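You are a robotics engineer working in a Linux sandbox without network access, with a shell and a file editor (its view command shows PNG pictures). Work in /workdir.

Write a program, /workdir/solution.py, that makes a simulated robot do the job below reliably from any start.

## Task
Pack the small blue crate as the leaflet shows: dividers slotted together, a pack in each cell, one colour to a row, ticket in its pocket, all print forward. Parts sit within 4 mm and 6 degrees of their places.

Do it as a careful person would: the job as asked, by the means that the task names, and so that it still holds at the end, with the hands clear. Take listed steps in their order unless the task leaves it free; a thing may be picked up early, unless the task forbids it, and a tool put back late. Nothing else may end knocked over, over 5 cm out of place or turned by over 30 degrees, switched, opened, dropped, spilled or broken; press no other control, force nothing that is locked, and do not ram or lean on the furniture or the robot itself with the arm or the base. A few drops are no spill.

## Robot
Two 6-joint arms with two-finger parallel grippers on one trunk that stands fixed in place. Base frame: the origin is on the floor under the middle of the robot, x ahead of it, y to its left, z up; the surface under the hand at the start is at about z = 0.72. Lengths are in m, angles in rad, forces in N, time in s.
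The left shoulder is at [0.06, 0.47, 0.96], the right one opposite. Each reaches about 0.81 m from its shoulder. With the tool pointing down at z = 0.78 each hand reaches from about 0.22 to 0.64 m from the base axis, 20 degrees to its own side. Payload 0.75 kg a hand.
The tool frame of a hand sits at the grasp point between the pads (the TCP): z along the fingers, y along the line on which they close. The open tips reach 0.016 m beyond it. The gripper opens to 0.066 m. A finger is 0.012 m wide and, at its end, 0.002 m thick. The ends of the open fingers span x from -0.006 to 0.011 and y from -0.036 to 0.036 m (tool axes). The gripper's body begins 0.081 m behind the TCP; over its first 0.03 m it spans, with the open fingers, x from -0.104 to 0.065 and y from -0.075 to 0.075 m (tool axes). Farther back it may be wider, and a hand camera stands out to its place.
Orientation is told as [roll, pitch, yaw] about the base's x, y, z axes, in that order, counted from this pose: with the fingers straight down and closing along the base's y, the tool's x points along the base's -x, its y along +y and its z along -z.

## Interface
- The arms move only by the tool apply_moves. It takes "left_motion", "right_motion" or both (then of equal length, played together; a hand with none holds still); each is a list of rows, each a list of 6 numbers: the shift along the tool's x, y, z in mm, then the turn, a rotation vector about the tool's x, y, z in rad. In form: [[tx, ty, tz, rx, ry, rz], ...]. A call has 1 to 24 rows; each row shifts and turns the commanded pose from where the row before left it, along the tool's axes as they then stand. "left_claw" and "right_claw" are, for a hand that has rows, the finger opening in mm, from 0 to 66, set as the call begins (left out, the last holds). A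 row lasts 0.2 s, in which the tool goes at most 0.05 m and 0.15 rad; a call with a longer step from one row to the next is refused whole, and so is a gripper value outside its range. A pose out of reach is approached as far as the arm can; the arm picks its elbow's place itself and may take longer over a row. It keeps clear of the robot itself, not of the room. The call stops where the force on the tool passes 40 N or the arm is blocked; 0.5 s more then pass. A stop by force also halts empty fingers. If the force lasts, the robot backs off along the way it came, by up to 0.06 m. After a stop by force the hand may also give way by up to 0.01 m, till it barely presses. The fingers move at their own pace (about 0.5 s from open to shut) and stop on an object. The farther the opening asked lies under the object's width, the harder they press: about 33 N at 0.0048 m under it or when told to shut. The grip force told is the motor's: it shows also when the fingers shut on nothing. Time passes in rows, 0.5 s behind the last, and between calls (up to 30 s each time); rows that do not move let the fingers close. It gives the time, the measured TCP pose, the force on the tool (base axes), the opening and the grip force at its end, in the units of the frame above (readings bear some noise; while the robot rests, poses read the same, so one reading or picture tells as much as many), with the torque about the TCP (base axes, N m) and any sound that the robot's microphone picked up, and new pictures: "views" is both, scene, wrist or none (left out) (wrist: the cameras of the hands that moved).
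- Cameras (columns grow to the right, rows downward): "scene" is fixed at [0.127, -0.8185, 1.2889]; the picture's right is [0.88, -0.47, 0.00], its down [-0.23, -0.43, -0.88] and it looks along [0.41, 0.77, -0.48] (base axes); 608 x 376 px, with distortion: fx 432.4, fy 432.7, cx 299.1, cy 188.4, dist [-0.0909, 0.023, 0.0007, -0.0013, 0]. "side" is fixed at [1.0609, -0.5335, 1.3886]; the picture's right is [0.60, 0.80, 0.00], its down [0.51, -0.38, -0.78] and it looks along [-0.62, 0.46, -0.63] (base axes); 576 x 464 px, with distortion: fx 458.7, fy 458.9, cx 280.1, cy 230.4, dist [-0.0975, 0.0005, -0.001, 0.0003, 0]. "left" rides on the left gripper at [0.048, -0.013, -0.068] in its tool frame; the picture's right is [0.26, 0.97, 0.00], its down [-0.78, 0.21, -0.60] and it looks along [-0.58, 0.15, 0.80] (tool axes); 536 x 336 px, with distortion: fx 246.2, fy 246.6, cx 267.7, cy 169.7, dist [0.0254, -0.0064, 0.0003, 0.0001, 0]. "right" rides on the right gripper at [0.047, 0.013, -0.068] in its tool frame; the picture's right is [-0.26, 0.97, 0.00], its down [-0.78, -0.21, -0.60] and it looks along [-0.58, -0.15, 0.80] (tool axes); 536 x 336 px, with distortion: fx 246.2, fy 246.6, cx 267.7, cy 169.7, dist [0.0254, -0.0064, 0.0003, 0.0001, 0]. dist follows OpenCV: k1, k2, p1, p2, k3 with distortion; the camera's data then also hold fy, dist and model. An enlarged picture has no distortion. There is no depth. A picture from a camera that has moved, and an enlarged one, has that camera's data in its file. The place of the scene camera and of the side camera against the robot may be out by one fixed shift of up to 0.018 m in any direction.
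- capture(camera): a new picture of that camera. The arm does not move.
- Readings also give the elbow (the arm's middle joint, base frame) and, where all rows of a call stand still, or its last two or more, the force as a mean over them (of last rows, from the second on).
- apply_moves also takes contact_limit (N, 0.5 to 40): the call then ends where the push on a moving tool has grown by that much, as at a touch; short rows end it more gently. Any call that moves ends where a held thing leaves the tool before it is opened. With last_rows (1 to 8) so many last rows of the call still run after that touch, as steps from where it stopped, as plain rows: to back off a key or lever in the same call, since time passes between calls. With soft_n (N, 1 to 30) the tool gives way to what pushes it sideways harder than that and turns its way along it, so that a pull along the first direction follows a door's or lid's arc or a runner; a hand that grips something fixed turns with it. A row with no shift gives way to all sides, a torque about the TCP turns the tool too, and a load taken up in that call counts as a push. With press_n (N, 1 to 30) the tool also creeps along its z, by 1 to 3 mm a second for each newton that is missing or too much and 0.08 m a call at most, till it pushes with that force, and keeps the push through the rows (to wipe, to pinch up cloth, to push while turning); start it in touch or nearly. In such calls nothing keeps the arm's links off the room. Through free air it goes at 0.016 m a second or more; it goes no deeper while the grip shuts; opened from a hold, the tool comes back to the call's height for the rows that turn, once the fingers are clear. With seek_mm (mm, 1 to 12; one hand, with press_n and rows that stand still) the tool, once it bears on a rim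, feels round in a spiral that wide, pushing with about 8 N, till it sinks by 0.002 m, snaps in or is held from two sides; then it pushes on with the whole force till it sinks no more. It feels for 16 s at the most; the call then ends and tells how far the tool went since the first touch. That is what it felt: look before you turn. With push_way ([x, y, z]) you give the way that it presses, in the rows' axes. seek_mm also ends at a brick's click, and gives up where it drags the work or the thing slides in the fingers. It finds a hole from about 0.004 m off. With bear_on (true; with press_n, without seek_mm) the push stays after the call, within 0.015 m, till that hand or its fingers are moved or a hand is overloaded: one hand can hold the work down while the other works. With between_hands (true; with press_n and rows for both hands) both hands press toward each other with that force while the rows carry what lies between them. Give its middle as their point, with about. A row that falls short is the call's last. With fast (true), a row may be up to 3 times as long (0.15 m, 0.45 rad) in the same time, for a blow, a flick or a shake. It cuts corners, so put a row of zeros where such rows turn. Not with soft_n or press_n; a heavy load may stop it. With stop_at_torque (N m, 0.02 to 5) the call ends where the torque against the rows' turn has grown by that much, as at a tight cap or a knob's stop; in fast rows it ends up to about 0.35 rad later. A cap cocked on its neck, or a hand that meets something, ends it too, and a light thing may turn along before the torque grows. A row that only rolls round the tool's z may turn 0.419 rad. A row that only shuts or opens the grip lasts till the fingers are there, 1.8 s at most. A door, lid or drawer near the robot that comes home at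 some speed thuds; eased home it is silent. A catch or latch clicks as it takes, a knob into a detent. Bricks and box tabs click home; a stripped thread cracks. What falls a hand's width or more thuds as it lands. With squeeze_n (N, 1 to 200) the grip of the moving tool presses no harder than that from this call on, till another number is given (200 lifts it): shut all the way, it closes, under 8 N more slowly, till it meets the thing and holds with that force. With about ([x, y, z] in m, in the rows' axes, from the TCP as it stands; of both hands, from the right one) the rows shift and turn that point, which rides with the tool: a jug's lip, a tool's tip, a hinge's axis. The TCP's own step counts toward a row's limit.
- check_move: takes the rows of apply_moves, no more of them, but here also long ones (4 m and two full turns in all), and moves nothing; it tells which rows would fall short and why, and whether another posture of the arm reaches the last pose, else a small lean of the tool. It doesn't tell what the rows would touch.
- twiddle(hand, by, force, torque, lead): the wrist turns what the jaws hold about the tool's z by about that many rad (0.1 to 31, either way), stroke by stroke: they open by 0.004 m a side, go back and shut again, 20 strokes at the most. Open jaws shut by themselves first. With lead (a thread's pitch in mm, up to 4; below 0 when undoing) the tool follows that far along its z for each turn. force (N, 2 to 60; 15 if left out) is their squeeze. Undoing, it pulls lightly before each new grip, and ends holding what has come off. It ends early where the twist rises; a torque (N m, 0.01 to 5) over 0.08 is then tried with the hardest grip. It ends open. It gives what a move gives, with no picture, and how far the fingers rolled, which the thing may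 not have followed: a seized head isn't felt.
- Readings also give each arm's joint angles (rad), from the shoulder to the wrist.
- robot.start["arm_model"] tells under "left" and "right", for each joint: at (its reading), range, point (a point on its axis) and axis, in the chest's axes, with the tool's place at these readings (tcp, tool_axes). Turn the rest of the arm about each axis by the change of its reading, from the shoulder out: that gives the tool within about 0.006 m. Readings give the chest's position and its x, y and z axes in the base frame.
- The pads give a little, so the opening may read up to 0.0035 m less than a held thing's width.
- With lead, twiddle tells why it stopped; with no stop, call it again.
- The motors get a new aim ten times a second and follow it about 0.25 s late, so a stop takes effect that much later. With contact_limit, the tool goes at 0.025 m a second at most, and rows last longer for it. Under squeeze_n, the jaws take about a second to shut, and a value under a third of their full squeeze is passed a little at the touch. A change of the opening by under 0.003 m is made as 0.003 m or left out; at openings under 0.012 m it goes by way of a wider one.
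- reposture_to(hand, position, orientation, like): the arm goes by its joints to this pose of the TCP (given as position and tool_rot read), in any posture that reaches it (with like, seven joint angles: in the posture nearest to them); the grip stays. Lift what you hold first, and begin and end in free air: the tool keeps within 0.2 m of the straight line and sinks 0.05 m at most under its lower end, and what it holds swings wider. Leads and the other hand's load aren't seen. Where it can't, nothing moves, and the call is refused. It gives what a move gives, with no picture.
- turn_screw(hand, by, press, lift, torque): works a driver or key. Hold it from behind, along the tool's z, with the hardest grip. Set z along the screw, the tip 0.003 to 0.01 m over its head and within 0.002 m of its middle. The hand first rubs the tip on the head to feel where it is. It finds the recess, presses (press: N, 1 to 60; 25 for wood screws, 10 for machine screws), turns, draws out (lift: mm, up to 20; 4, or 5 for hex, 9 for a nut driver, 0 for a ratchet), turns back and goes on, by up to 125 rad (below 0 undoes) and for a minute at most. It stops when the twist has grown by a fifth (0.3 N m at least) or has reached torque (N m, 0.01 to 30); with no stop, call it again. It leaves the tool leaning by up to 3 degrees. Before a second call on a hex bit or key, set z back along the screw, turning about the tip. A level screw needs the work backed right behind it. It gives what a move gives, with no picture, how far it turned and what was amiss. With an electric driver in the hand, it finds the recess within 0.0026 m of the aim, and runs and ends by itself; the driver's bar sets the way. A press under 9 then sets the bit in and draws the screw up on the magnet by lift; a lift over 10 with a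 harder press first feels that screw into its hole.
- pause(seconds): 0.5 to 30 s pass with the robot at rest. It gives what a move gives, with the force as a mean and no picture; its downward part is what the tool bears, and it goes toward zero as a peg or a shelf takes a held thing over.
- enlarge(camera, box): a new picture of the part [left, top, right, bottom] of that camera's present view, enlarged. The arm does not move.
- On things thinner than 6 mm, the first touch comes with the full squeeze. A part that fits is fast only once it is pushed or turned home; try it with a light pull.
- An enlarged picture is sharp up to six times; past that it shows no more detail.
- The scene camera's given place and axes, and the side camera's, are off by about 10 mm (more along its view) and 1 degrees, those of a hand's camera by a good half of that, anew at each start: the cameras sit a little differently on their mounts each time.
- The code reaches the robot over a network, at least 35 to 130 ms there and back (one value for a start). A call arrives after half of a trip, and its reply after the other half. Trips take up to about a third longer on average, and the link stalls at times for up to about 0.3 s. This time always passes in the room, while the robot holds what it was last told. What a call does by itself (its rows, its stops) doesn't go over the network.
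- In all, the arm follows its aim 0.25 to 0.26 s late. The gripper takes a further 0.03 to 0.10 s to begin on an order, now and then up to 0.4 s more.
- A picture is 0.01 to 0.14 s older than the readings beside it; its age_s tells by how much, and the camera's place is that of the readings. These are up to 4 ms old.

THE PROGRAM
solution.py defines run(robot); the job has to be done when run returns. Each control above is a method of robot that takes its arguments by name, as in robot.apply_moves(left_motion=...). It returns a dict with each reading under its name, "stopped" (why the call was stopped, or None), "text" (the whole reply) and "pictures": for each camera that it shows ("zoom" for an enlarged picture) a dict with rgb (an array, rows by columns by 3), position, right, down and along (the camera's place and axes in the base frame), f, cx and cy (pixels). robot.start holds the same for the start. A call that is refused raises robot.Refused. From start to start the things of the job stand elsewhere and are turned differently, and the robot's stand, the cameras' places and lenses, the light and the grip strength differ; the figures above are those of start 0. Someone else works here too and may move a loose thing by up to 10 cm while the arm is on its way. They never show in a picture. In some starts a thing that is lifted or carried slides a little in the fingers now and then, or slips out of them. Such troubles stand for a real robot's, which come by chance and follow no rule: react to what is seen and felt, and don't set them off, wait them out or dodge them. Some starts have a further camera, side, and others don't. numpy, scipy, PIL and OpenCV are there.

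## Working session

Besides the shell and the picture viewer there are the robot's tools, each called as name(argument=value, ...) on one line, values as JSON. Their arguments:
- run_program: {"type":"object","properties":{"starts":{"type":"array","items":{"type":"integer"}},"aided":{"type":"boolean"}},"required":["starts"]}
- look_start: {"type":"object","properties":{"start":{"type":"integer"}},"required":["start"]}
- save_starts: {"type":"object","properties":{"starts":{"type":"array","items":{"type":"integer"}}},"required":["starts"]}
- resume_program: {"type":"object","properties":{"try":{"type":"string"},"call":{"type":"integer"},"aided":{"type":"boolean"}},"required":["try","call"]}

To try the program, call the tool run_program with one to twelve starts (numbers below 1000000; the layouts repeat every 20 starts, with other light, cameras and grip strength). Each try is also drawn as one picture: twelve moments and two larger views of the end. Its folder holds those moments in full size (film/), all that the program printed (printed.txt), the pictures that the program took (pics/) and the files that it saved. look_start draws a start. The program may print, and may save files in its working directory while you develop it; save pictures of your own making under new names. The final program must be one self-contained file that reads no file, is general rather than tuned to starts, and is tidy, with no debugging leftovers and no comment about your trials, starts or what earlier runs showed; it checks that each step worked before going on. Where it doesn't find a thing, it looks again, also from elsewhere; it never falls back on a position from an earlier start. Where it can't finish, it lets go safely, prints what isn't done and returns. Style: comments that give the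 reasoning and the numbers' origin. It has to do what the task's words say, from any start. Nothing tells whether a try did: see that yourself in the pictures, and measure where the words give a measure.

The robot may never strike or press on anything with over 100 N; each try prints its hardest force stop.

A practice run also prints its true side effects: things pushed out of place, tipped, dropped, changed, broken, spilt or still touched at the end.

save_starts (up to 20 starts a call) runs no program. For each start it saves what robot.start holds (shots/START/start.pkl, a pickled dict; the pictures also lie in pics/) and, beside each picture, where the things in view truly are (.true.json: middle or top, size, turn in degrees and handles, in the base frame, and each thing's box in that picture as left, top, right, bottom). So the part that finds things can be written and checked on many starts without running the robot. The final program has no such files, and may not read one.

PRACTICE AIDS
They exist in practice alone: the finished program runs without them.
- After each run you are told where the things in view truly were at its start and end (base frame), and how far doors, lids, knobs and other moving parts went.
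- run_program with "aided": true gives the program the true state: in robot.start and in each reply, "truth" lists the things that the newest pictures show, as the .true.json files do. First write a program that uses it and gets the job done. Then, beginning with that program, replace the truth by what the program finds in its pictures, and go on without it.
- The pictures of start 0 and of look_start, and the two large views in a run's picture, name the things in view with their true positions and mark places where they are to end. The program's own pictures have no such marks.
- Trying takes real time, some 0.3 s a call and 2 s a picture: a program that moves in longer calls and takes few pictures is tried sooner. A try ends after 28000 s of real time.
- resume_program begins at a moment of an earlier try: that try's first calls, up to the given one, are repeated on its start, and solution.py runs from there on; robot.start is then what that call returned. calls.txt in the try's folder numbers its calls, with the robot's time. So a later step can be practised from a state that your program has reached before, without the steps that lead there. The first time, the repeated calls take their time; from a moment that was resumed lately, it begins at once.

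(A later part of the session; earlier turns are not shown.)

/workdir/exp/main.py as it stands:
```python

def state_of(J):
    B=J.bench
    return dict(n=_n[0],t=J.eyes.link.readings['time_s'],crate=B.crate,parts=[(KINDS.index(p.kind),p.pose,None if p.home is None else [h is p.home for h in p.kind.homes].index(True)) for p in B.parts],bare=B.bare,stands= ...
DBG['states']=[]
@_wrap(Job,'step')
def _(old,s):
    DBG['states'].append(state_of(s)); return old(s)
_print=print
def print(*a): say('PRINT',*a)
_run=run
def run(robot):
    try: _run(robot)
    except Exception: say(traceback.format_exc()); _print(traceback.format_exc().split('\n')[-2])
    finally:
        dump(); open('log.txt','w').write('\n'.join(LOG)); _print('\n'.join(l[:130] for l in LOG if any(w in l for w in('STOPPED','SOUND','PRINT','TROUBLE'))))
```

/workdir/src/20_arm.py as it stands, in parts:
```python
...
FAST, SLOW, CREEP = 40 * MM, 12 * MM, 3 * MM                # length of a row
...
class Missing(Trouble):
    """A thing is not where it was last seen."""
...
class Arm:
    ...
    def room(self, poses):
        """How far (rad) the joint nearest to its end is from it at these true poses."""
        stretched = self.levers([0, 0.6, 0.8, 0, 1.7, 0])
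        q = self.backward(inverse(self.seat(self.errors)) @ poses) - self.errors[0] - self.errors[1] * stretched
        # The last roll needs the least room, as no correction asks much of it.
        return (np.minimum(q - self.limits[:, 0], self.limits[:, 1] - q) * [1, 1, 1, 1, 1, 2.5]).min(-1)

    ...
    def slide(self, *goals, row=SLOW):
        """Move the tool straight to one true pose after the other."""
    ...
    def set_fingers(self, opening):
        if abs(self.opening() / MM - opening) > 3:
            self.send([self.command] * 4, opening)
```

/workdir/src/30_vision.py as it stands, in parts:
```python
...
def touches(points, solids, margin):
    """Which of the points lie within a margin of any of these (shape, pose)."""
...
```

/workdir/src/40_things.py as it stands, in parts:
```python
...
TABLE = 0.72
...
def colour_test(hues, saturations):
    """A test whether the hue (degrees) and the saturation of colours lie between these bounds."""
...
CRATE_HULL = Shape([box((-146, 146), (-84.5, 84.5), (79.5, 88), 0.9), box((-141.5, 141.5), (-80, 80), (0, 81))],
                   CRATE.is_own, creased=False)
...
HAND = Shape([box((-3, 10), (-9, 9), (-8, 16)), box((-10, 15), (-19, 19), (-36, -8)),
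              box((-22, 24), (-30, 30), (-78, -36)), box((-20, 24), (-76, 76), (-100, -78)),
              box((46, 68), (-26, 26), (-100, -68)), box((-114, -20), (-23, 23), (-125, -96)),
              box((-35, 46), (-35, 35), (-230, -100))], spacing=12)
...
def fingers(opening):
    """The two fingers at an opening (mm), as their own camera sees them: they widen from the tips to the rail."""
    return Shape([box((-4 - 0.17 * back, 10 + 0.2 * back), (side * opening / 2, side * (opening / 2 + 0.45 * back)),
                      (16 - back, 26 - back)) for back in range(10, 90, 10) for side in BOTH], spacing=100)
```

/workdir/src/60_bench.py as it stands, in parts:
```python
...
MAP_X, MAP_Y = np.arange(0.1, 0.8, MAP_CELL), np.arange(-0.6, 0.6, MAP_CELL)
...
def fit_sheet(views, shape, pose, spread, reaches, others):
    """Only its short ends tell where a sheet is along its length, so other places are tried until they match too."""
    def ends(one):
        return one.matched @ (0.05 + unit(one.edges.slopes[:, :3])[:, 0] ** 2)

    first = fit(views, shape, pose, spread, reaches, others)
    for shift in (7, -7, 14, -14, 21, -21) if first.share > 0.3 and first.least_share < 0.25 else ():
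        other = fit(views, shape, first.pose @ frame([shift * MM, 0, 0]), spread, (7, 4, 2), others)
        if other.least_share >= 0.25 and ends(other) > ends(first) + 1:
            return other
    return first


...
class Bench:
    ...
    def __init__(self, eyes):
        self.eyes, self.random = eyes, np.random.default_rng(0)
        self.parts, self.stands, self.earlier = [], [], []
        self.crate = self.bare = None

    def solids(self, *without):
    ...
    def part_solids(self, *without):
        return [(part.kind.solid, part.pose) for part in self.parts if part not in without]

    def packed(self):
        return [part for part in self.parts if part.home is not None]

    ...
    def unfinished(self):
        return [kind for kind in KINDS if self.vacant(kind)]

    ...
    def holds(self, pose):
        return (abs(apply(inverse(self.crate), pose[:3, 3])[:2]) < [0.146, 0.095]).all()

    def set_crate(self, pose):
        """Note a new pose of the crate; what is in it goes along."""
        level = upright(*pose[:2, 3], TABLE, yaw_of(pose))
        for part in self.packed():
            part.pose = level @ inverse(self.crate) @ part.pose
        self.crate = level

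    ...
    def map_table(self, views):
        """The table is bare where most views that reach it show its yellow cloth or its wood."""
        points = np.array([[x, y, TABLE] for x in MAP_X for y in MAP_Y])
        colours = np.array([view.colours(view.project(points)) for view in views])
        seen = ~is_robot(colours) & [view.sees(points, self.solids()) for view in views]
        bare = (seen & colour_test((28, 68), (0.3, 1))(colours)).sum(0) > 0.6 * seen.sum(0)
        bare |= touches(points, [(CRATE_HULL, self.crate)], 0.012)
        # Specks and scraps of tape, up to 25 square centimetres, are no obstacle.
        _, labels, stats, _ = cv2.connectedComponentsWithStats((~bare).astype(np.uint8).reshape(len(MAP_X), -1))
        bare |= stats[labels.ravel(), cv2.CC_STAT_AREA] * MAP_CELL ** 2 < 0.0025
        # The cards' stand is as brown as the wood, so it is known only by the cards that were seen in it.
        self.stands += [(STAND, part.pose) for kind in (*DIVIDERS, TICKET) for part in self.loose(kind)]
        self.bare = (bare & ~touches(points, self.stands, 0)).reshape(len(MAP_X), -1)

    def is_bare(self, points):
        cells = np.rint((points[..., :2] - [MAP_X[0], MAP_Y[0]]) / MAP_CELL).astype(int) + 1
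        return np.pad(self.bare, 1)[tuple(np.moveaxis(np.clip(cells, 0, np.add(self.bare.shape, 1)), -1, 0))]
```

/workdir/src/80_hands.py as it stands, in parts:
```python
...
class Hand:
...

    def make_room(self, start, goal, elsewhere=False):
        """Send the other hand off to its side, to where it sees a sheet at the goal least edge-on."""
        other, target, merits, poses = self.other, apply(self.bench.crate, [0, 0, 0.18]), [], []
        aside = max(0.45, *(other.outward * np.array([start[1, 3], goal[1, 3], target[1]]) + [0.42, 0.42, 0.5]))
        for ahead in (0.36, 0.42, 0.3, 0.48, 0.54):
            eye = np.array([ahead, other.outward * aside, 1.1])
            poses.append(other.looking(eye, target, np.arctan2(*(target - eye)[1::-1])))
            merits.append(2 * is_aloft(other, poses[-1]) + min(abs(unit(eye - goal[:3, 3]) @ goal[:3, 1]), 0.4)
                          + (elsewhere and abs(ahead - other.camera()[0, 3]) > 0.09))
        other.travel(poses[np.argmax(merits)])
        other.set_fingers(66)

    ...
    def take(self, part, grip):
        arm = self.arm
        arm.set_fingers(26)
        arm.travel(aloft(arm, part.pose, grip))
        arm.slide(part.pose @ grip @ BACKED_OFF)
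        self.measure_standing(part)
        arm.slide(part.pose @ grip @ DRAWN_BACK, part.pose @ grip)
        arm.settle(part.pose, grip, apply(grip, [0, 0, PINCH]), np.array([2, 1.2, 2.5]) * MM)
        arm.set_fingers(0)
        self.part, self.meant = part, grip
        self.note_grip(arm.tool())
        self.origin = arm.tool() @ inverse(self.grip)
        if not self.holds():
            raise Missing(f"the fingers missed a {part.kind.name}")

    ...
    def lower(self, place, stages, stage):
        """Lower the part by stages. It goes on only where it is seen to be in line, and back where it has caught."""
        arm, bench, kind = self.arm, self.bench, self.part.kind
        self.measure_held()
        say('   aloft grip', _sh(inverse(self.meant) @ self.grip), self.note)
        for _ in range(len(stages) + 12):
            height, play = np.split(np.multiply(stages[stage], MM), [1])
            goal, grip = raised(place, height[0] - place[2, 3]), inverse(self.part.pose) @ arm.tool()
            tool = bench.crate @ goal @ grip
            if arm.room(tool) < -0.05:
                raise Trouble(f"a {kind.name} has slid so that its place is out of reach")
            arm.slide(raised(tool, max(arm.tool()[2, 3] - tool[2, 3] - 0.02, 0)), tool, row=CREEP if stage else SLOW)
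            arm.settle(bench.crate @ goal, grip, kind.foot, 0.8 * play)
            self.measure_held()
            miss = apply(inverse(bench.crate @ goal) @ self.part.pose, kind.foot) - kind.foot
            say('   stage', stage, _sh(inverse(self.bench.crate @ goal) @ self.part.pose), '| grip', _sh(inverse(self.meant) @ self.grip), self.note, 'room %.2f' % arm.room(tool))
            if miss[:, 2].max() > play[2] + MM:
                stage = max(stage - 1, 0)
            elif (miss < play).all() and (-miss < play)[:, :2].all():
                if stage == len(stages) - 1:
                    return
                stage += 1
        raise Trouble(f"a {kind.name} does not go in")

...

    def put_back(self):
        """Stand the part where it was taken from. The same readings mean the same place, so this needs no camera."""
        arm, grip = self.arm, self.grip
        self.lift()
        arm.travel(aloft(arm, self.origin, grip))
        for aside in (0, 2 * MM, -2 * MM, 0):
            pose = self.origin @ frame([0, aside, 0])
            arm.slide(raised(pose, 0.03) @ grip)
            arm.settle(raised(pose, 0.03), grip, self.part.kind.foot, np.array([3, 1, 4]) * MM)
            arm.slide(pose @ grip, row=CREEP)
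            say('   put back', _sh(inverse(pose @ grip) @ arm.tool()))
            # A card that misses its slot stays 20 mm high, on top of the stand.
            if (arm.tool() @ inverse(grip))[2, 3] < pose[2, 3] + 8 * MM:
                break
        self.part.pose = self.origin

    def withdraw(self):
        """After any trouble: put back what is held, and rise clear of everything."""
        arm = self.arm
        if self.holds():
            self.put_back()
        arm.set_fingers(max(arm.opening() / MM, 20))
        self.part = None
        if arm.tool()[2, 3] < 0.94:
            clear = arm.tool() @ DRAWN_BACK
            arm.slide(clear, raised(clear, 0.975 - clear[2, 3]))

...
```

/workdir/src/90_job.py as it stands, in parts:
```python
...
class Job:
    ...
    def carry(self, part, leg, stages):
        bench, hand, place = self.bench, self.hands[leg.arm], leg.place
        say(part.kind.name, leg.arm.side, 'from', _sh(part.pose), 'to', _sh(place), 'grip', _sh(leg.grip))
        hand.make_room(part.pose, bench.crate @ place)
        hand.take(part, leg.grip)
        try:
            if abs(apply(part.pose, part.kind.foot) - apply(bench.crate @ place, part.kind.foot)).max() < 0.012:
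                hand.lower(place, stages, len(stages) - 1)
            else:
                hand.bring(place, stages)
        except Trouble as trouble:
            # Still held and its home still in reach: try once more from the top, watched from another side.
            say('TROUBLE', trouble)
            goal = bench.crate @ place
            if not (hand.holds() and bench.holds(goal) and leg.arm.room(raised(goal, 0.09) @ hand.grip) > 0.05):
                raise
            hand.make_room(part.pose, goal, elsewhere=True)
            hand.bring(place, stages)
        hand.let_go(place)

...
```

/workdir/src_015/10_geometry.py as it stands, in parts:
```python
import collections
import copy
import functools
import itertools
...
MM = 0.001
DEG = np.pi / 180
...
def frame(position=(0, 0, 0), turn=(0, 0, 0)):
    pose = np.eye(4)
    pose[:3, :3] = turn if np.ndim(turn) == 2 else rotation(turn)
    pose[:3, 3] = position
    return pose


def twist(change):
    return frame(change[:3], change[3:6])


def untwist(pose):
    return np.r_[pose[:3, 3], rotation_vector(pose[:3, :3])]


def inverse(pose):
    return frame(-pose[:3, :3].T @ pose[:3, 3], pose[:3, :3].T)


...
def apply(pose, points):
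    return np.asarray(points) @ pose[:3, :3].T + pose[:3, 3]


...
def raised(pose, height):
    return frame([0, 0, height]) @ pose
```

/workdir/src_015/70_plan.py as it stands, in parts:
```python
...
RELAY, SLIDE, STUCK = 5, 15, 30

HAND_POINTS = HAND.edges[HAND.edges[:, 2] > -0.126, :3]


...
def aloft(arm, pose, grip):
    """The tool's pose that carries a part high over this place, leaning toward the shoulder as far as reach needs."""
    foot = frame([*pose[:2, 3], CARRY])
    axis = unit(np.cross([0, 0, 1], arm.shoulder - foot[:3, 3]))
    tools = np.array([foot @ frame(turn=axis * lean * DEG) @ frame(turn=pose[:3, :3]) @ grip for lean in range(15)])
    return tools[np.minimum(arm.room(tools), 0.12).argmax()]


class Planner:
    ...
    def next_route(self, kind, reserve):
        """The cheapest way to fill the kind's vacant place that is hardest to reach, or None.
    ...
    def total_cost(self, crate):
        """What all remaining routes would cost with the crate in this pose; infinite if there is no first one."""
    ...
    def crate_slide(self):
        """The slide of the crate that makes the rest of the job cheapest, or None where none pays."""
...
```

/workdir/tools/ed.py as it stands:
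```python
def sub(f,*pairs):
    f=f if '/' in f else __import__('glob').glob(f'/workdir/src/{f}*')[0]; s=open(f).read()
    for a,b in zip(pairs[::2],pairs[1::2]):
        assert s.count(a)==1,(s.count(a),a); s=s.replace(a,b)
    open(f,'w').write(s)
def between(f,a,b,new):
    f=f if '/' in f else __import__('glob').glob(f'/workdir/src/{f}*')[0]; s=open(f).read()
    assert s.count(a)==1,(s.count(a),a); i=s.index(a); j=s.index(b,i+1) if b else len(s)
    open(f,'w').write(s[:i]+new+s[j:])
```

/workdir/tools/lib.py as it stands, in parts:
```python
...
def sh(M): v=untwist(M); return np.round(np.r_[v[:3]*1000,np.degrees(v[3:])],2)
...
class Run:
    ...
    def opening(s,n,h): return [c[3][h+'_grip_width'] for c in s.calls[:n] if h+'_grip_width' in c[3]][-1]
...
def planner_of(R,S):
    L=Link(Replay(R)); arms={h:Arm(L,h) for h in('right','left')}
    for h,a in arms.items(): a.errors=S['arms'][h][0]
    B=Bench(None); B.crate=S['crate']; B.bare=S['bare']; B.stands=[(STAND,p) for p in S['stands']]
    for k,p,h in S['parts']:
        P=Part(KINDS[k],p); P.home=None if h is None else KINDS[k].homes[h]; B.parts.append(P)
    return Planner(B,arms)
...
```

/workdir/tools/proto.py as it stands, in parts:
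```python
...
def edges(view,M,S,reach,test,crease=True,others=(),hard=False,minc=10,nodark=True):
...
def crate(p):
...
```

```bash
cd /workdir/tools; cat > e.py <<'EOF'
from ed import *
sub('10','import collections\n','import collections\nimport contextlib\n')
sub('60','''    """Only its short ends tell where a sheet is along its length, so other places are tried until they match too."""
''','''    """Only its short ends tell where a sheet is along its length, so other places are tried until they match too.

    A single view, which may be edge-on, is not trusted with that.
    """
''','''    for shift in (7, -7, 14, -14, 21, -21) if first.share > 0.3 and first.least_share < 0.25 else ():
''','''    in_doubt = len(views) > 1 and first.share > 0.3 and first.least_share < 0.25
    for shift in (7, -7, 14, -14, 21, -21) if in_doubt else ():
''',
'''        bare = (seen & colour_test((28, 68), (0.3, 1))(colours)).sum(0) > 0.6 * seen.sum(0)
        bare |= touches(points, [(CRATE_HULL, self.crate)], 0.012)
        # Specks and scraps of tape, up to 25 square centimetres, are no obstacle.
''','''        bare = (seen & colour_test((28, 68), (0.3, 1))(colours)).sum(0) > 0.6 * seen.sum(0)
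        bare |= touches(points, [(CRATE_HULL, self.crate)], 0.012) | (self.bare.ravel() & ~seen.any(0))
        # Specks and scraps of tape, up to 50 square centimetres, are no obstacle.
''','< 0.0025','< 0.005',
'        self.crate = self.bare = None\n','        self.crate, self.bare = None, np.zeros((len(MAP_X), len(MAP_Y)), bool)\n')
sub('70','''HAND_POINTS = HAND.edges[HAND.edges[:, 2] > -0.126, :3]
''','''# The next pack's header lies in the plane between the fingers, so there they are sampled more finely.
HAND_POINTS = np.r_[HAND.edges[HAND.edges[:, 2] > -0.126, :3], np.unique(fingers(3).edges[:, :3] * [1, 0, 1], axis=0)]
''')
sub('80','''    def make_room(self''','''    def has_entered(self):
        """Whether the part's foot is below all ledges of the crate, where its grooves, cell or pocket guide it."""
        pose = self.arm.tool() @ inverse(self.grip)
        return self.bench.holds(pose) and apply(pose, self.part.kind.foot)[:, 2].max() < TABLE + 0.061

    def make_room(self''',
'''        for _ in range(len(stages) + 12):
''','''        neighbours = np.array([point for other in bench.packed() for point in apply(other.pose, other.kind.shape.edges[:, :3])])
        for _ in range(len(stages) + 12):
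''',
'''            tool = bench.crate @ goal @ grip
            if arm.room''','''            # A part that has slid can bring the fingers down on its neighbour, or wedge them in a slot; it is let go sooner.
            while touches(neighbours.reshape(-1, 3), [(fingers(3), bench.crate @ goal @ grip)], 0).any():
                goal = raised(goal, MM)
            tool = bench.crate @ goal @ grip
            if arm.room''',
'''    def put_back(self):
''','''    def put_back(self, origin):
''','aloft(arm, self.origin, grip)','aloft(arm, origin, grip)','pose = self.origin @ frame','pose = origin @ frame',
'''        self.part.pose = self.origin
''','''        self.part.pose = origin

    def set_down(self):
        """Lower the part straight down until it stands on something, which shows as the hand staying behind."""
        arm, start = self.arm, self.arm.tool()
        with contextlib.suppress(Stopped):
            for depth in np.arange(0, (start @ inverse(self.grip))[2, 3] - TABLE, 5 * MM):
                arm.slide(raised(start, -depth), row=CREEP)
                if arm.tool()[2, 3] > start[2, 3] - depth + 4 * MM:
                    break
        self.part.pose = arm.tool() @ inverse(self.grip)
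''',
'''        """After any trouble: put back what is held, and rise clear of everything."""
        arm = self.arm
        if self.holds():
            self.put_back()
''','''        """After any trouble: let go of what is held, and rise clear of everything. Putting back is tried only once."""
        arm, origin, self.origin = self.arm, self.origin, None
        if self.holds() and (origin is None or self.has_entered()):
            self.set_down()
        elif self.holds():
            self.put_back(origin)
''',
'''        arm.set_fingers(0)
        arm.slide(goal @ grip, row=CREEP)
''','''        arm.set_fingers(0)
        if arm.opening() < 0.5 * MM:
            raise Missing("the fingers missed the crate's rim")
        arm.slide(goal @ grip, row=CREEP)
''')
sub('90','''            if not (hand.holds() and bench.holds(goal) and leg.arm.room(raised(goal, 0.09) @ hand.grip) > 0.05):
                raise
''','''            in_reach = bench.holds(goal) and leg.arm.room(raised(goal, 0.09) @ hand.grip) > 0.05
            if not (hand.holds() and in_reach) or hand.has_entered():
                raise
''')
EOF
python e.py; cat > y8.py <<'EOF'
from lib import *
import lib
print(len(HAND_POINTS)); full=HAND_POINTS; seen=set()
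for d in sorted(glob.glob('/workdir/runs/01[578]_*'))[::-1]:
    R=Run(d.split('/')[-1])
    if R.start%20 in seen: continue
    seen.add(R.start%20); S=[S for S in R.D['states'] if all(h is None for k,p,h in S['parts'])][-1]; P=planner_of(R,S); o=[]
    for pts in (HAND.edges[HAND.edges[:, 2] > -0.126, :3],full):
        lib.HAND_POINTS=pts; o.append(P.total_cost(P.bench.crate))
    print(R.start%20,'%.0f->%.0f'%tuple(o),end=' | ')
EOF
python y8.py; python - <<'EOF'
import sys; sys.path.insert(0,'.')
from lib import *
for nm in ('017_start160','017_start171','018_start183','017_start177'):
    R=Run(nm); print([(c[0],round(c[3][h+'_grip_width']*1000,1)) for c in R.calls[:260] for h in('left','right') if c[2].get(h+'_claw')==0])
EOF
```

```text
258
12 26->26 | 9 37->37 | 7 49->49 | 6 24->24 | 5 49->49 | 3 37->46 | 19 34->34 | 18 29->29 | 17 18->18 | 16 13->13 | 15 51->51 | 14 22->22 | 11 18->18 | 8 42->42 | 4 33->33 | 2 34->34 | 1 43->43 | 0 29->29 | 13 51->51 | 10 26->26 | [(84, 6.8), (102, 1.8), (152, 1.8), (217, 1.8)]
[(86, 6.4), (102, 1.8), (175, 1.8), (250, 1.8)]
[(90, 6.3), (161, 6.3), (178, 6.3), (192, 1.9), (231, 1.9)]
[(85, 6.7), (102, 1.9), (152, 1.9), (219, 1.9)]
```

```bash
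cd /workdir/tools; python - <<'EOF'
from ed import *
sub('80','''        if arm.opening() < 0.5 * MM:
''','''        if arm.opening() < 4 * MM:      # on the rim they read over 6 mm
''')
EOF
cat > y9.py <<'EOF'
from lib import *
seen=set(); rng=np.random.default_rng(1)
for d in sorted(glob.glob('/workdir/runs/01[578]_*'))[::-1]:
    R=Run(d.split('/')[-1]); lay=R.start%20
    if lay in seen or lay not in eval(sys.argv[1]): continue
    seen.add(lay); S=R.D['states'][0]; P=planner_of(R,S); B=P.bench; parts0=B.parts; out=[]; t=time.time()
    for a in range(0,360,30):
        C=frame([.1*np.cos(a*DEG),.1*np.sin(a*DEG),0])@S['crate']; B.parts=[copy.copy(p) for p in parts0]
        o=apply(C,CRATE_HULL.edges[CRATE_HULL.edges[:,2]>.085,:3]*[1,1,.5])
        if not B.is_bare(o).all() or touches(o,B.part_solids(),.002).any(): continue
        B.crate=C; sl=0; rel=0
        while B.unfinished() and sl<8:
            route=P.next_route(B.unfinished()[0],.07); slide=None if route and B.packed() else P.crate_slide()
            if slide: B.set_crate(B.crate@twist(untwist(slide.place)*.96)@frame([*rng.normal(0,.002,2),0])); sl+=1
            elif route: route.part.pose,route.part.home=B.crate@route.home,route.home; rel+=len(route.legs)-1
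            else: break
        out.append('%d:%ds%dr%s'%(a,sl,rel,' STUCK@%d'%len(B.packed()) if B.unfinished() else ''))
    print(lay,sh(S['crate'])[[0,1,5]].round(),' '.join(out),'%.0fs'%(time.time()-t),flush=True)
EOF
export OMP_NUM_THREADS=1 OPENBLAS_NUM_THREADS=1; (timeout 560 python y9.py "range(0,20,2)" > ../v/y9a.txt 2>&1 &) ; timeout 560 python y9.py "range(1,20,2)" > ../v/y9b.txt 2>&1; cat ../v/y9a.txt ../v/y9b.txt
```

```text
12 [ 348.  -34. -174.] 270:1s1r 9s
6 [418. -13. -87.] 180:0s0r 210:0s1r 10s
18 [411.  34.   7.] 30:1s0r 270:1s0r 300:1s0r 31s
16 [369. -10. -83.] 0:1s0r 11s
14 [407. -53. -85.] 180:0s0r 210:0s2r 9s
8 [ 473. -103.  -90.] 180:0s3r 330:1s3r 27s
4 [ 432. -108.  -86.] 0:1s3r 180:0s3r 24s
2 [432. -67. -25.]  0s
0 [ 523. -103.  -92.] 180:0s5r 5s
10 [382.  30.  16.] 90:1s0r 13s
9 [ 385. -152.  165.] 60:0s2r 7s
7 [ 423. -107.   19.] 60:1s2r 13s
5 [ 466. -191.    5.] 60:1s5r 90:0s8r 17s
3 [562.  45. -83.] 180:1s2r 210:1s2r 22s
19 [ 423.    9. -177.] 90:2s1r 23s
17 [ 361. -129.   -7.] 60:0s3r 90:0s1r 11s
15 [451. -67. 177.] 60:1s2r 270:0s9r 300:0s8r 23s
11 [475.  38. -82.] 180:1s0r 210:0s1r 12s
1 [ 422. -104.   -9.] 60:1s1r 14s
13 [ 428.  -90. -163.] 60:1s1r 90:1s1r 30s
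```

```bash
cd /workdir/tools; python - <<'EOF'
from ed import *
sub('/workdir/tools/y9.py','''        C=frame([.1*np.cos(a*DEG),.1*np.sin(a*DEG),0])@S['crate']; B.parts=[copy.copy(p) for p in parts0]
        o=apply(C,CRATE_HULL.edges[CRATE_HULL.edges[:,2]>.085,:3]*[1,1,.5])
        if not B.is_bare(o).all() or touches(o,B.part_solids(),.002).any(): continue
''','''        B.parts=[copy.copy(p) for p in parts0]; B.bare=S['bare']; rim=CRATE_HULL.edges[CRATE_HULL.edges[:,2]>.085,:3]
        for r in (.1,.08,.06,.04):
            C=frame([r*np.cos(a*DEG),r*np.sin(a*DEG),0])@S['crate']
            if B.is_bare(apply(C,rim*[.93,.88,.5])).all() and not touches(apply(C,rim*[1,1,.5]),B.part_solids(),.002).any(): break
        else: continue
        B.bare=S['bare']|touches(np.array([[x,y,TABLE] for x in MAP_X for y in MAP_Y]),[(CRATE_HULL,C)],.012).reshape(len(MAP_X),-1)
''',"'%d:%ds%dr%s'%(a,","'%d/%d:%ds%dr%s'%(a,r*100,",'range(0,360,30)','range(15,360,40)')
EOF
export OMP_NUM_THREADS=1 OPENBLAS_NUM_THREADS=1; (timeout 1500 python y9.py "range(0,20,2)" > ../v/y9a.txt 2>&1 &) ; timeout 1500 python y9.py "range(1,20,2)" > ../v/y9b.txt 2>&1; cat ../v/y9a.txt ../v/y9b.txt
```

```text
Still running in the background as job /tmp/bash_jobs.1000/bd9b77adb43b (pid 7416).
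```

```bash
sleep 30; cd /workdir; cat v/y9a.txt v/y9b.txt
```

```text
12 [ 348.  -34. -174.] 95/8:1s0r 135/4:0s0r 255/8:1s0r 295/4:1s0r 33s
6 [418. -13. -87.] 15/4:1s0r 55/4:1s0r 135/4:0s0r 175/10:0s0r 215/10:0s1r 255/4:0s3r 295/4:1s0r 335/6:1s0r 68s
18 [411.  34.   7.] 15/6:1s0r 55/6:1s0r 95/4:1s0r 135/6:0s0r 175/4:0s0r 215/4:0s0r 255/10:1s0r 295/10:1s0r 335/6:1s0r 72s
16 [369. -10. -83.] 15/10:1s0r 55/4:0s0r 135/4:0s0r 175/10:0s0r 215/8:0s0r 255/4:0s1r 295/4:0s2r 335/10:1s0r 55s
14 [407. -53. -85.] 15/6:0s3r 175/10:0s0r 215/10:1s0r 255/4:0s2r 295/4:0s4r 335/8:1s0r 40s
8 [ 473. -103.  -90.] 15/10:1s3r 55/4:1s3r 135/4:0s4r 175/10:0s3r 215/10:0s5r 255/6:0s7r 295/6:1s2r 335/10:1s3r 132s
4 [ 432. -108.  -86.] 15/10:1s3r 55/4:0s4r 95/4:0s4r 135/4:0s3r 175/10:0s3r 215/8:0s4r 255/4:0s5r 295/4:0s5r 335/10:1s3r 74s
2 [432. -67. -25.] 15/4:1s2r 55/6:1s1r 95/4:1s1r 135/6:0s0r 215/4:0s4r 255/4:0s4r 335/6:1s2r 100s
0 [ 523. -103.  -92.] 15/6:1s3r 55/6:1s3r 95/4:1s3r 135/6:0s5r 175/10:0s4r 215/6:0s7r 295/4:1s3r 335/8:1s3r 134s
10 [382.  30.  16.] 15/4:1s0r 55/6:1s0r 95/10:1s0r 135/8:0s0r 175/4:0s0r 215/4:0s2r 255/10:1s0r 295/8:1s0r 335/4:1s0r 92s
9 [ 385. -152.  165.] 15/6:0s6r 55/10:0s2r 95/10:0s1r 135/6:0s2r 175/4:0s4r 215/4:0s6r 255/4:0s7r 295/4:0s7r 335/6:0s7r 76s
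7 [ 423. -107.   19.] 15/4:1s2r 55/10:1s4r 95/8:0s6r 135/4:0s9r 255/8:0s9r 295/8:0s9r 335/6:0s9r 74s
5 [ 466. -191.    5.] 15/6:0s9r 55/10:1s5r 95/10:0s8r 135/6:0s9r 175/4:0s9r 215/4:0s9r 255/6:0s9r 295/6:0s9r 335/6:0s9r 47s
3 [562.  45. -83.] 15/6:2s2r 55/8:1s2r 95/4:1s2r 135/6:2s2r 175/10:1s1r 215/10:1s2r 255/6:2s1r 295/6:2s1r 335/6:2s2r 163s
19 [ 423.    9. -177.] 95/10:1s0r 135/6:0s0r STUCK@13 175/4:1s1r 215/4:0s1r 255/8:1s0r 295/4:1s1r 67s
17 [ 361. -129.   -7.] 15/6:1s1r 55/10:0s3r 95/10:0s1r 135/4:0s3r 255/6:0s8r 295/6:1s0r 335/6:1s1r 71s
15 [451. -67. 177.] 15/6:1s1r 55/10:1s1r 95/8:1s0r 135/10:0s0r STUCK@13 175/6:0s3r 215/6:0s6r 255/10:0s9r 295/10:0s8r 335/6:1s0r 78s
11 [475.  38. -82.] 15/10:1s0r 55/4:1s0r 95/4:1s0r 135/4:1s0r 175/10:1s0r 215/10:0s1r 255/4:1s0r 295/4:1s0r 335/8:1s0r 87s
1 [ 422. -104.   -9.] 15/6:1s1r 55/10:1s1r 95/8:0s1r 135/6:0s3r 175/4:0s6r 215/4:0s7r 255/6:0s8r 295/6:0s9r 335/6:1s1r 69s
13 [ 428.  -90. -163.] 15/6:1s1r 55/10:1s1r 95/10:1s1r 135/6:0s6r 255/6:0s9r 295/6:0s9r 335/6:0s9r 85s
```

```bash
cd /workdir; ls; wc -l src/*.py; cat mk.sh; ls exp tools runs 2>/dev/null | head -120
```

```text
__pycache__
exp
mk.sh
pics
runs
shots
solution.py
src
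src_015
start0
tools
v
   92 src/10_geometry.py
  244 src/20_arm.py
  311 src/30_vision.py
  149 src/40_things.py
  199 src/50_eyes.py
  266 src/60_bench.py
  198 src/70_plan.py
  205 src/80_hands.py
  105 src/90_job.py
 1769 total
cd /workdir; cat src/*.py exp/debug.py exp/main.py > solution.py; python -m pyflakes solution.py 2>/dev/null | grep -v redefinition; python -m py_compile solution.py
exp:
base.py
debug.py
e1.py
e2.py
e3.py
e4.py
e5.py
e6.py
e7.py
e8.py
inject.py
main.py
nofixed.py

runs:
013_start100
013_start101
013_start102
013_start104
013_start107
013_start108
014_start120
014_start123
014_start124
014_start131
015_start141
015_start142
015_start143
015_start145
015_start146
015_start147
015_start149
015_start150
015_start152
015_start153
016_start154
016_start155
016_start156
016_start157
016_start158
016_start159
017_start160
017_start161
017_start162
017_start164
017_start168
017_start171
017_start174
017_start175
017_start176
017_start177
017_start178
017_start179
018_start183
018_start185
018_start186
018_start187
018_start189
018_start192

tools:
bench.pkl
common.py
cp.pkl
e.py
ed.py
f1.py
f2.py
f3.py
judged.py
k0.py
k1.py
k2.py
legs.py
lg.sh
lib.py
m1.pkl
m1.py
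m10.py
m11.py
m2.py
m3.py
m4.py
m5.py
m6.py
m7.py
m8.pkl
m8.py
m9.py
mont.py
moved.py
p0.py
p1.py
p2.py
p3.py
p4.py
proto.py
reach.py
sheet.py
show.py
states.pkl
survey.pkl
t1.py
t2.py
t3.py
t4.py
t5.py
t6.py
tab.py
u1.py
u2.py
u3.py
u4.py
u5.py
u6.py
u7.py
u8.py
w1.py
w2.py
```

```bash
cd /workdir; cat src/10_geometry.py src/20_arm.py
```

```text
import collections
import contextlib
import copy
import functools
import itertools

import cv2
import numpy as np
from scipy.linalg import block_diag, eigvalsh
from scipy.optimize import least_squares

MM = 0.001
DEG = np.pi / 180


# ---------------------------------------------------------------------------
# Poses: 4 x 4 matrices; a small change of pose is [shift, rotation vector]
# ---------------------------------------------------------------------------

def rotation(vector):
    return cv2.Rodrigues(np.asarray(vector, float).reshape(3, 1))[0]


def rotation_vector(matrix):
    axis = np.array([matrix[2, 1] - matrix[1, 2], matrix[0, 2] - matrix[2, 0], matrix[1, 0] - matrix[0, 1]]) / 2
    sine, cosine = np.linalg.norm(axis), (np.trace(matrix) - 1) / 2
    if cosine < -0.9:
        return cv2.Rodrigues(np.ascontiguousarray(matrix))[0].ravel()
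    return axis if sine < 1e-12 else axis * np.arctan2(sine, cosine) / sine


def frame(position=(0, 0, 0), turn=(0, 0, 0)):
    pose = np.eye(4)
    pose[:3, :3] = turn if np.ndim(turn) == 2 else rotation(turn)
    pose[:3, 3] = position
    return pose


def twist(change):
    return frame(change[:3], change[3:6])


def untwist(pose):
    return np.r_[pose[:3, 3], rotation_vector(pose[:3, :3])]


def inverse(pose):
    return frame(-pose[:3, :3].T @ pose[:3, 3], pose[:3, :3].T)


def carried(pose):
    """The matrix that takes a small change of this pose into the axes in which the pose is given."""
    axes = pose[:3, :3]
    return np.block([[axes, np.cross(pose[:3, 3], axes.T).T], [np.zeros((3, 3)), axes]])


def apply(pose, points):
    return np.asarray(points) @ pose[:3, :3].T + pose[:3, 3]


def apply_each(poses, points):
    return points @ np.swapaxes(poses[..., :3, :3], -1, -2) + poses[..., None, :3, 3]


def unit(vectors):
    return vectors / (np.linalg.norm(vectors, axis=-1, keepdims=True) + 1e-12)


def yaw_of(pose):
    return np.arctan2(pose[1, 0], pose[0, 0])


def wrap(angle):
    return (angle + np.pi) % (2 * np.pi) - np.pi


def upright(x, y, z, yaw):
    return frame([x, y, z], [0, 0, yaw])


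HALF_TURN = np.diag([-1.0, -1, 1, 1])
CORNERS = np.array(list(itertools.product((-1, 1), repeat=3)))


def facing_like(pose, other):
    """Of a pose and its half turn, the one that is nearer to another."""
    return pose if pose[:3, 0] @ other[:3, 0] > 0 else pose @ HALF_TURN


def raised(pose, height):
    return frame([0, 0, height]) @ pose


# ---------------------------------------------------------------------------
# Arms
# ---------------------------------------------------------------------------

DOWN = np.diag([-1.0, 1, -1, 1])    # the tool's axes with the fingers straight down
JOINTS = [0, 1, 3, 4, 5, 6]         # the third entry of the robot's joint lists is no joint
ROWS_PER_CALL, ROW_SHIFT, ROW_TURN = 24, 0.049, 0.148       # just inside the robot's limits
FAST, SLOW, CREEP = 40 * MM, 12 * MM, 3 * MM                # length of a row
USUAL_MISS = np.repeat([3 * MM, 0.01], 3)                   # a move that ends farther off has met something

# How far an arm may differ from its readings (one standard deviation): the joints' zeros (rad), their give under
# the hand's weight (rad for a metre of lever), the camera's seat on the hand and the arm's on the trunk (m, rad).
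ARM_DOUBT = np.array([[0.04] * 6, [0.08] * 6, [0.006] * 3 + [0.008] * 3, [0.002] * 3 + [0.004] * 3])


class Trouble(Exception):
    """A step did not work."""


class Stopped(Trouble):
    """The robot cut a move short."""


class Missing(Trouble):
    """A thing is not where it was last seen."""


class Link:
    """The robot and its newest readings."""

    def __init__(self, robot):
        self.robot, self.readings = robot, dict(robot.start)

    def call(self, name, **arguments):
        try:
            reply = getattr(self.robot, name)(**arguments)
        except self.robot.Refused as refusal:
            raise Trouble(f"the robot refused {name}: {refusal}") from refusal
        self.readings.update(reply)
        return reply


def told_pose(picture):
    left, _, right = np.linalg.svd(np.column_stack([picture["right"], picture["down"], picture["along"]]))
    return frame(picture["position"], left @ right)


class Arm:
    """One arm: its kinematics, its calibration, and moves that allow for the friction of its joints.

    Angles are those of a right arm; the left one counts its waist and its two rolls the other way round.
    """

    def __init__(self, link, side):
        start = link.robot.start
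        model = start["arm_model"][side]
        points, axes = np.array(model["point"]), np.array(model["axis"])
        upper = points[3] - points[1]
        self.link, self.side = link, side
        self.shoulder = points[1] + start["chest position"]
        self.outward = np.sign(self.shoulder[1])
        self.upper, self.fore = np.linalg.norm(upper), np.linalg.norm(points[5] - points[3])
        self.hand = np.linalg.norm(model["tcp"] - points[5])
        self.crank = np.arctan2(np.cross([0, 0, 1], upper) @ axes[1], upper[2]) - model["at"][1]
        signs = np.where([1, 0, 0, 1, 0, 1], -self.outward, 1)
        self.limits = np.sort(np.array(model["range"])[JOINTS] * signs[:, None]) + [0.05, -0.05]
        # A nearly straight elbow or wrist can't be steered, and a forearm rolled on its back would swing round.
        self.limits[2, 0], self.limits[3], self.limits[4, 0] = self.crank + 0.26, (-1.5, 1.5), 0.25
        self.mount = inverse(self.read_pose()) @ told_pose(start["pictures"][side])
        # The hands are sent straight down at the start; what is read beyond that is sag.
        self.command = frame(start[side + "_position"], np.round(self.read_pose()[:3, :3]))
        self.errors = np.zeros_like(ARM_DOUBT)
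        self.lead_errors = np.zeros((2, 6))

    def links(self, q):
        """The poses of the upper arm and the forearm at these joint angles, each with its z toward the hand."""
        upper = frame(self.shoulder, [0, 0, q[0]]) @ frame(turn=[0, q[1] + self.crank, 0])
        return upper, upper @ frame([0, 0, self.upper], [0, q[2] - self.crank, 0])

    def forward(self, q):
        """The tool's pose at these joint angles, as the motors reckon it."""
        wrist = rotation([0, 0, q[3]]) @ rotation([0, q[4], 0]) @ rotation([0, 0, q[5]])
        return self.links(q)[1] @ frame([0, 0, self.fore] + self.hand * wrist[:, 2], wrist)

    def backward(self, poses):
        """The joint angles for one such pose or an array of them; the arm is straight where they are too far."""
        reach = poses[..., :3, 3] - self.hand * poses[..., :3, 2] - self.shoulder
        span = np.clip(np.linalg.norm(reach, axis=-1), 0.05, self.upper + self.fore - 1e-6)
        heading, slope = np.arctan2(reach[..., 1], reach[..., 0]), np.arccos(unit(reach)[..., 2])
        upper = slope - np.arccos((self.upper ** 2 + span ** 2 - self.fore ** 2) / (2 * self.upper * span))
        fore = slope + np.arccos((self.fore ** 2 + span ** 2 - self.upper ** 2) / (2 * self.fore * span))
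        x, y, z = (poses[..., row, :3] for row in range(3))
        cos, sin = np.cos(heading)[..., None], np.sin(heading)[..., None]
        x, y = cos * x + sin * y, cos * y - sin * x
        cos, sin = np.cos(fore)[..., None], np.sin(fore)[..., None]
        x, z = cos * x - sin * z, cos * z + sin * x
        return np.stack([heading, upper - self.crank, fore - upper + self.crank, np.arctan2(y[..., 2], x[..., 2]),
                         np.arccos(np.clip(z[..., 2], -1, 1)), np.arctan2(z[..., 1], -z[..., 0])], -1)

    def levers(self, q):
        """The lever of the hand's weight about each joint; the weight acts about 0.08 m beyond the wrist."""
        fore = q[1] + q[2]
        ahead = 0.08 * (np.sin(fore) * np.cos(q[4]) + np.cos(fore) * np.sin(q[4]) * np.cos(q[3]))
        elbow = self.fore * np.sin(fore) + ahead
        return np.array([0, self.upper * np.sin(q[1] + self.crank) + elbow, elbow,
                         -0.08 * np.sin(fore) * np.sin(q[4]) * np.sin(q[3]),
                         0.08 * (np.cos(fore) * np.sin(q[4]) + np.sin(fore) * np.cos(q[4]) * np.cos(q[3])), 0])

    def seat(self, errors):
        return frame(self.shoulder) @ twist(errors[3]) @ frame(-self.shoulder)

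    def tool_at(self, q, errors):
        return self.seat(errors) @ self.forward(q + errors[0] + errors[1] * self.levers(q))

    def camera_at(self, q, errors):
        return self.tool_at(q, errors) @ self.mount @ twist(errors[2])

    def angles_for(self, pose):
        """The readings at which the tool truly has this pose."""
        q = self.backward(inverse(self.seat(self.errors)) @ pose) - self.errors[0]
        return q - self.errors[1] * self.levers(q - self.errors[1] * self.levers(q))

    def room(self, poses):
        """How far (rad) the joint nearest to its end is from it at these true poses."""
        stretched = self.levers([0, 0.6, 0.8, 0, 1.7, 0])
        q = self.backward(inverse(self.seat(self.errors)) @ poses) - self.errors[0] - self.errors[1] * stretched
        # The last roll needs the least room, as no correction asks much of it.
        return (np.minimum(q - self.limits[:, 0], self.limits[:, 1] - q) * [1, 1, 1, 1, 1, 2.5]).min(-1)

    def read_pose(self):
        roll, pitch, yaw = self.link.readings[self.side + "_tool_rot"]
        turn = rotation([0, 0, yaw]) @ rotation([0, pitch, 0]) @ rotation([roll, 0, 0])
        return frame(self.link.readings[self.side + "_position"], turn) @ DOWN

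    def angles(self):
        return self.backward(self.read_pose())

    def tool(self):
        return self.tool_at(self.angles(), self.errors)

    def camera(self):
        return self.camera_at(self.angles(), self.errors)

    def opening(self):
        return self.link.readings[self.side + "_grip_width"]

    def looking(self, eye, target, yaw):
        """The tool's pose, near this yaw, with the camera at the eye and the target in view above the fingers."""
        ray = rotation([0, 0, yaw]) @ DOWN[:3, :3] @ self.mount[:3, :3] @ unit(np.array([0, -0.24, 1]))
        sight = unit(target - eye)
        turn = rotation(unit(np.cross(ray, sight)) * np.arccos(np.clip(ray @ sight, -1, 1)))
        turn = turn @ rotation([0, 0, yaw]) @ DOWN[:3, :3]
        return frame(eye - turn @ self.mount[:3, 3], turn)

    def lead(self, q, direction):
        """How far the command has to be ahead of joints that move up (1) or down (-1), or hold still (0).

        The figures come from stepping each joint to and fro; the shoulder's grow with the arm's lever.
        What they miss is learnt from every move.
        """
        lever = self.levers(q)[1]
        sag = np.array([0, -0.045 * (lever - 0.3), 0, 0, -0.008, 0])
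        friction = np.array([0.003, 0.009 + 0.025 * lever, 0.006, 0.003, 0.005, 0.003])
        up = (1 + direction) / 2
        return sag + friction * direction + (1 - up) * self.lead_errors[0] + up * self.lead_errors[1]

    def send(self, commands, opening=None):
        """Take the commanded pose through these poses."""
        rows = []
        for goal in commands:
            change = untwist(inverse(self.command) @ goal)
            count = int(max(np.linalg.norm(change[:3]) / ROW_SHIFT, np.linalg.norm(change[3:]) / ROW_TURN)) + 1
            for to_go in range(count, 0, -1):
                change = untwist(inverse(self.command) @ goal) / to_go
                rows.append([*map(float, change[:3] / MM), *map(float, change[3:])])
                self.command = self.command @ twist(change)
        fingers = {} if opening is None else {self.side + "_claw": opening}
        for first in range(0, len(rows), ROWS_PER_CALL):
            motion = {self.side + "_motion": rows[first:first + ROWS_PER_CALL]}
            reply = self.link.call("apply_moves", **motion, **fingers)
            if reply["stopped"] or "out of reach" in reply["text"]:
                self.command = self.read_pose()
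                raise Stopped(f"the {self.side} arm was stopped: {reply['stopped'] or 'out of reach'}")

    def follow(self, path):
        """Take the joints through these angles, and leave them at rest in the middle of their friction."""
        last, direction, commands = self.angles(), np.zeros(6), []
        path = np.unwrap([last, *path], axis=0)[1:]
        # Where the elbow can't straighten enough, shoulder and wrist make up for it: the arm then just falls short.
        path += np.maximum(self.limits[2, 0] - path[:, 2:3], 0) * [0, -0.5, 1, 0, -0.5, 0]
        path = np.clip(path, *self.limits.T)
        for q in path:
            moving = abs(q - last) > 0.0007         # under this, the readings' own steps decide
            direction, last = np.where(moving, np.sign(q - last), direction), np.where(moving, q, last)
            commands.append(self.forward(q + self.lead(q, direction)))
        self.send(commands + commands[-1:] * 4 + [self.forward(path[-1] + self.lead(path[-1], np.zeros(6)))])
        # A miss comes from the leads or from the command, which drifts as its rows add up; each takes a tenth of it.
        miss = np.clip(path[-1] - self.angles(), -0.01, 0.01)
        self.lead_errors += 0.1 * miss * [direction < 0, direction > 0] - 0.01 * self.lead_errors
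        miss = np.clip(untwist(inverse(self.forward(path[-1])) @ self.read_pose()), -USUAL_MISS, USUAL_MISS)
        self.command = self.command @ twist(0.1 * miss)

    def slide(self, *goals, row=SLOW):
        """Move the tool straight to one true pose after the other."""
        path = []
        for start, goal in zip([self.tool(), *goals], goals):
            change = untwist(inverse(start) @ goal)
            count = int(max(np.linalg.norm(change[:3]), np.linalg.norm(change[3:]) * ROW_SHIFT / ROW_TURN) / row) + 1
            path += [self.angles_for(start @ twist(change * k / count)) for k in range(1, count + 1)]
        self.follow(path)

    def settle(self, pose, grip, points, play):
        """A move ends a millimetre or two off, so correct it until these points of a held thing are within the play."""
        goal, trim = pose @ grip, np.zeros(6)
        for _ in range(6):
            if (abs(apply(inverse(pose) @ self.tool() @ inverse(grip), points) - points) < play).all():
                return
            # About half of a miss comes again in the next move.
            trim = np.clip(0.7 * trim + 0.4 * untwist(inverse(self.tool()) @ goal), -USUAL_MISS, USUAL_MISS)
            self.slide(goal @ twist(trim))

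    def travel(self, goal):
        """Move the wrist straight across, and turn the tool about the vertical the way that its roll allows."""
        start = self.tool()
        if abs(goal - start).max() < 0.02:
            return
        whole = goal[:3, :3] @ start[:3, :3].T
        waist, *_, roll = self.angles_for(goal) - self.angles()
        yaw = waist - roll + wrap(np.arctan2(whole[1, 0] - whole[0, 1], whole[0, 0] + whole[1, 1]) - waist + roll)
        lean = rotation_vector(rotation([0, 0, -yaw]) @ whole)
        first, last = (apply(pose, [0, 0, -self.hand]) for pose in (start, goal))
        turning = np.hypot(yaw, np.linalg.norm(lean))
        count = int(max(np.linalg.norm(last - first), turning * ROW_SHIFT / ROW_TURN) / FAST) + 1
        path = []
        for part in np.arange(1, count + 1) / count:
            turn = rotation([0, 0, yaw * part]) @ rotation(lean * part) @ start[:3, :3]
            path.append(self.angles_for(frame(first + (last - first) * part + self.hand * turn[:, 2], turn)))
        self.follow(path)

    def set_fingers(self, opening):
        if abs(self.opening() / MM - opening) > 3:
            self.send([self.command] * 4, opening)
```

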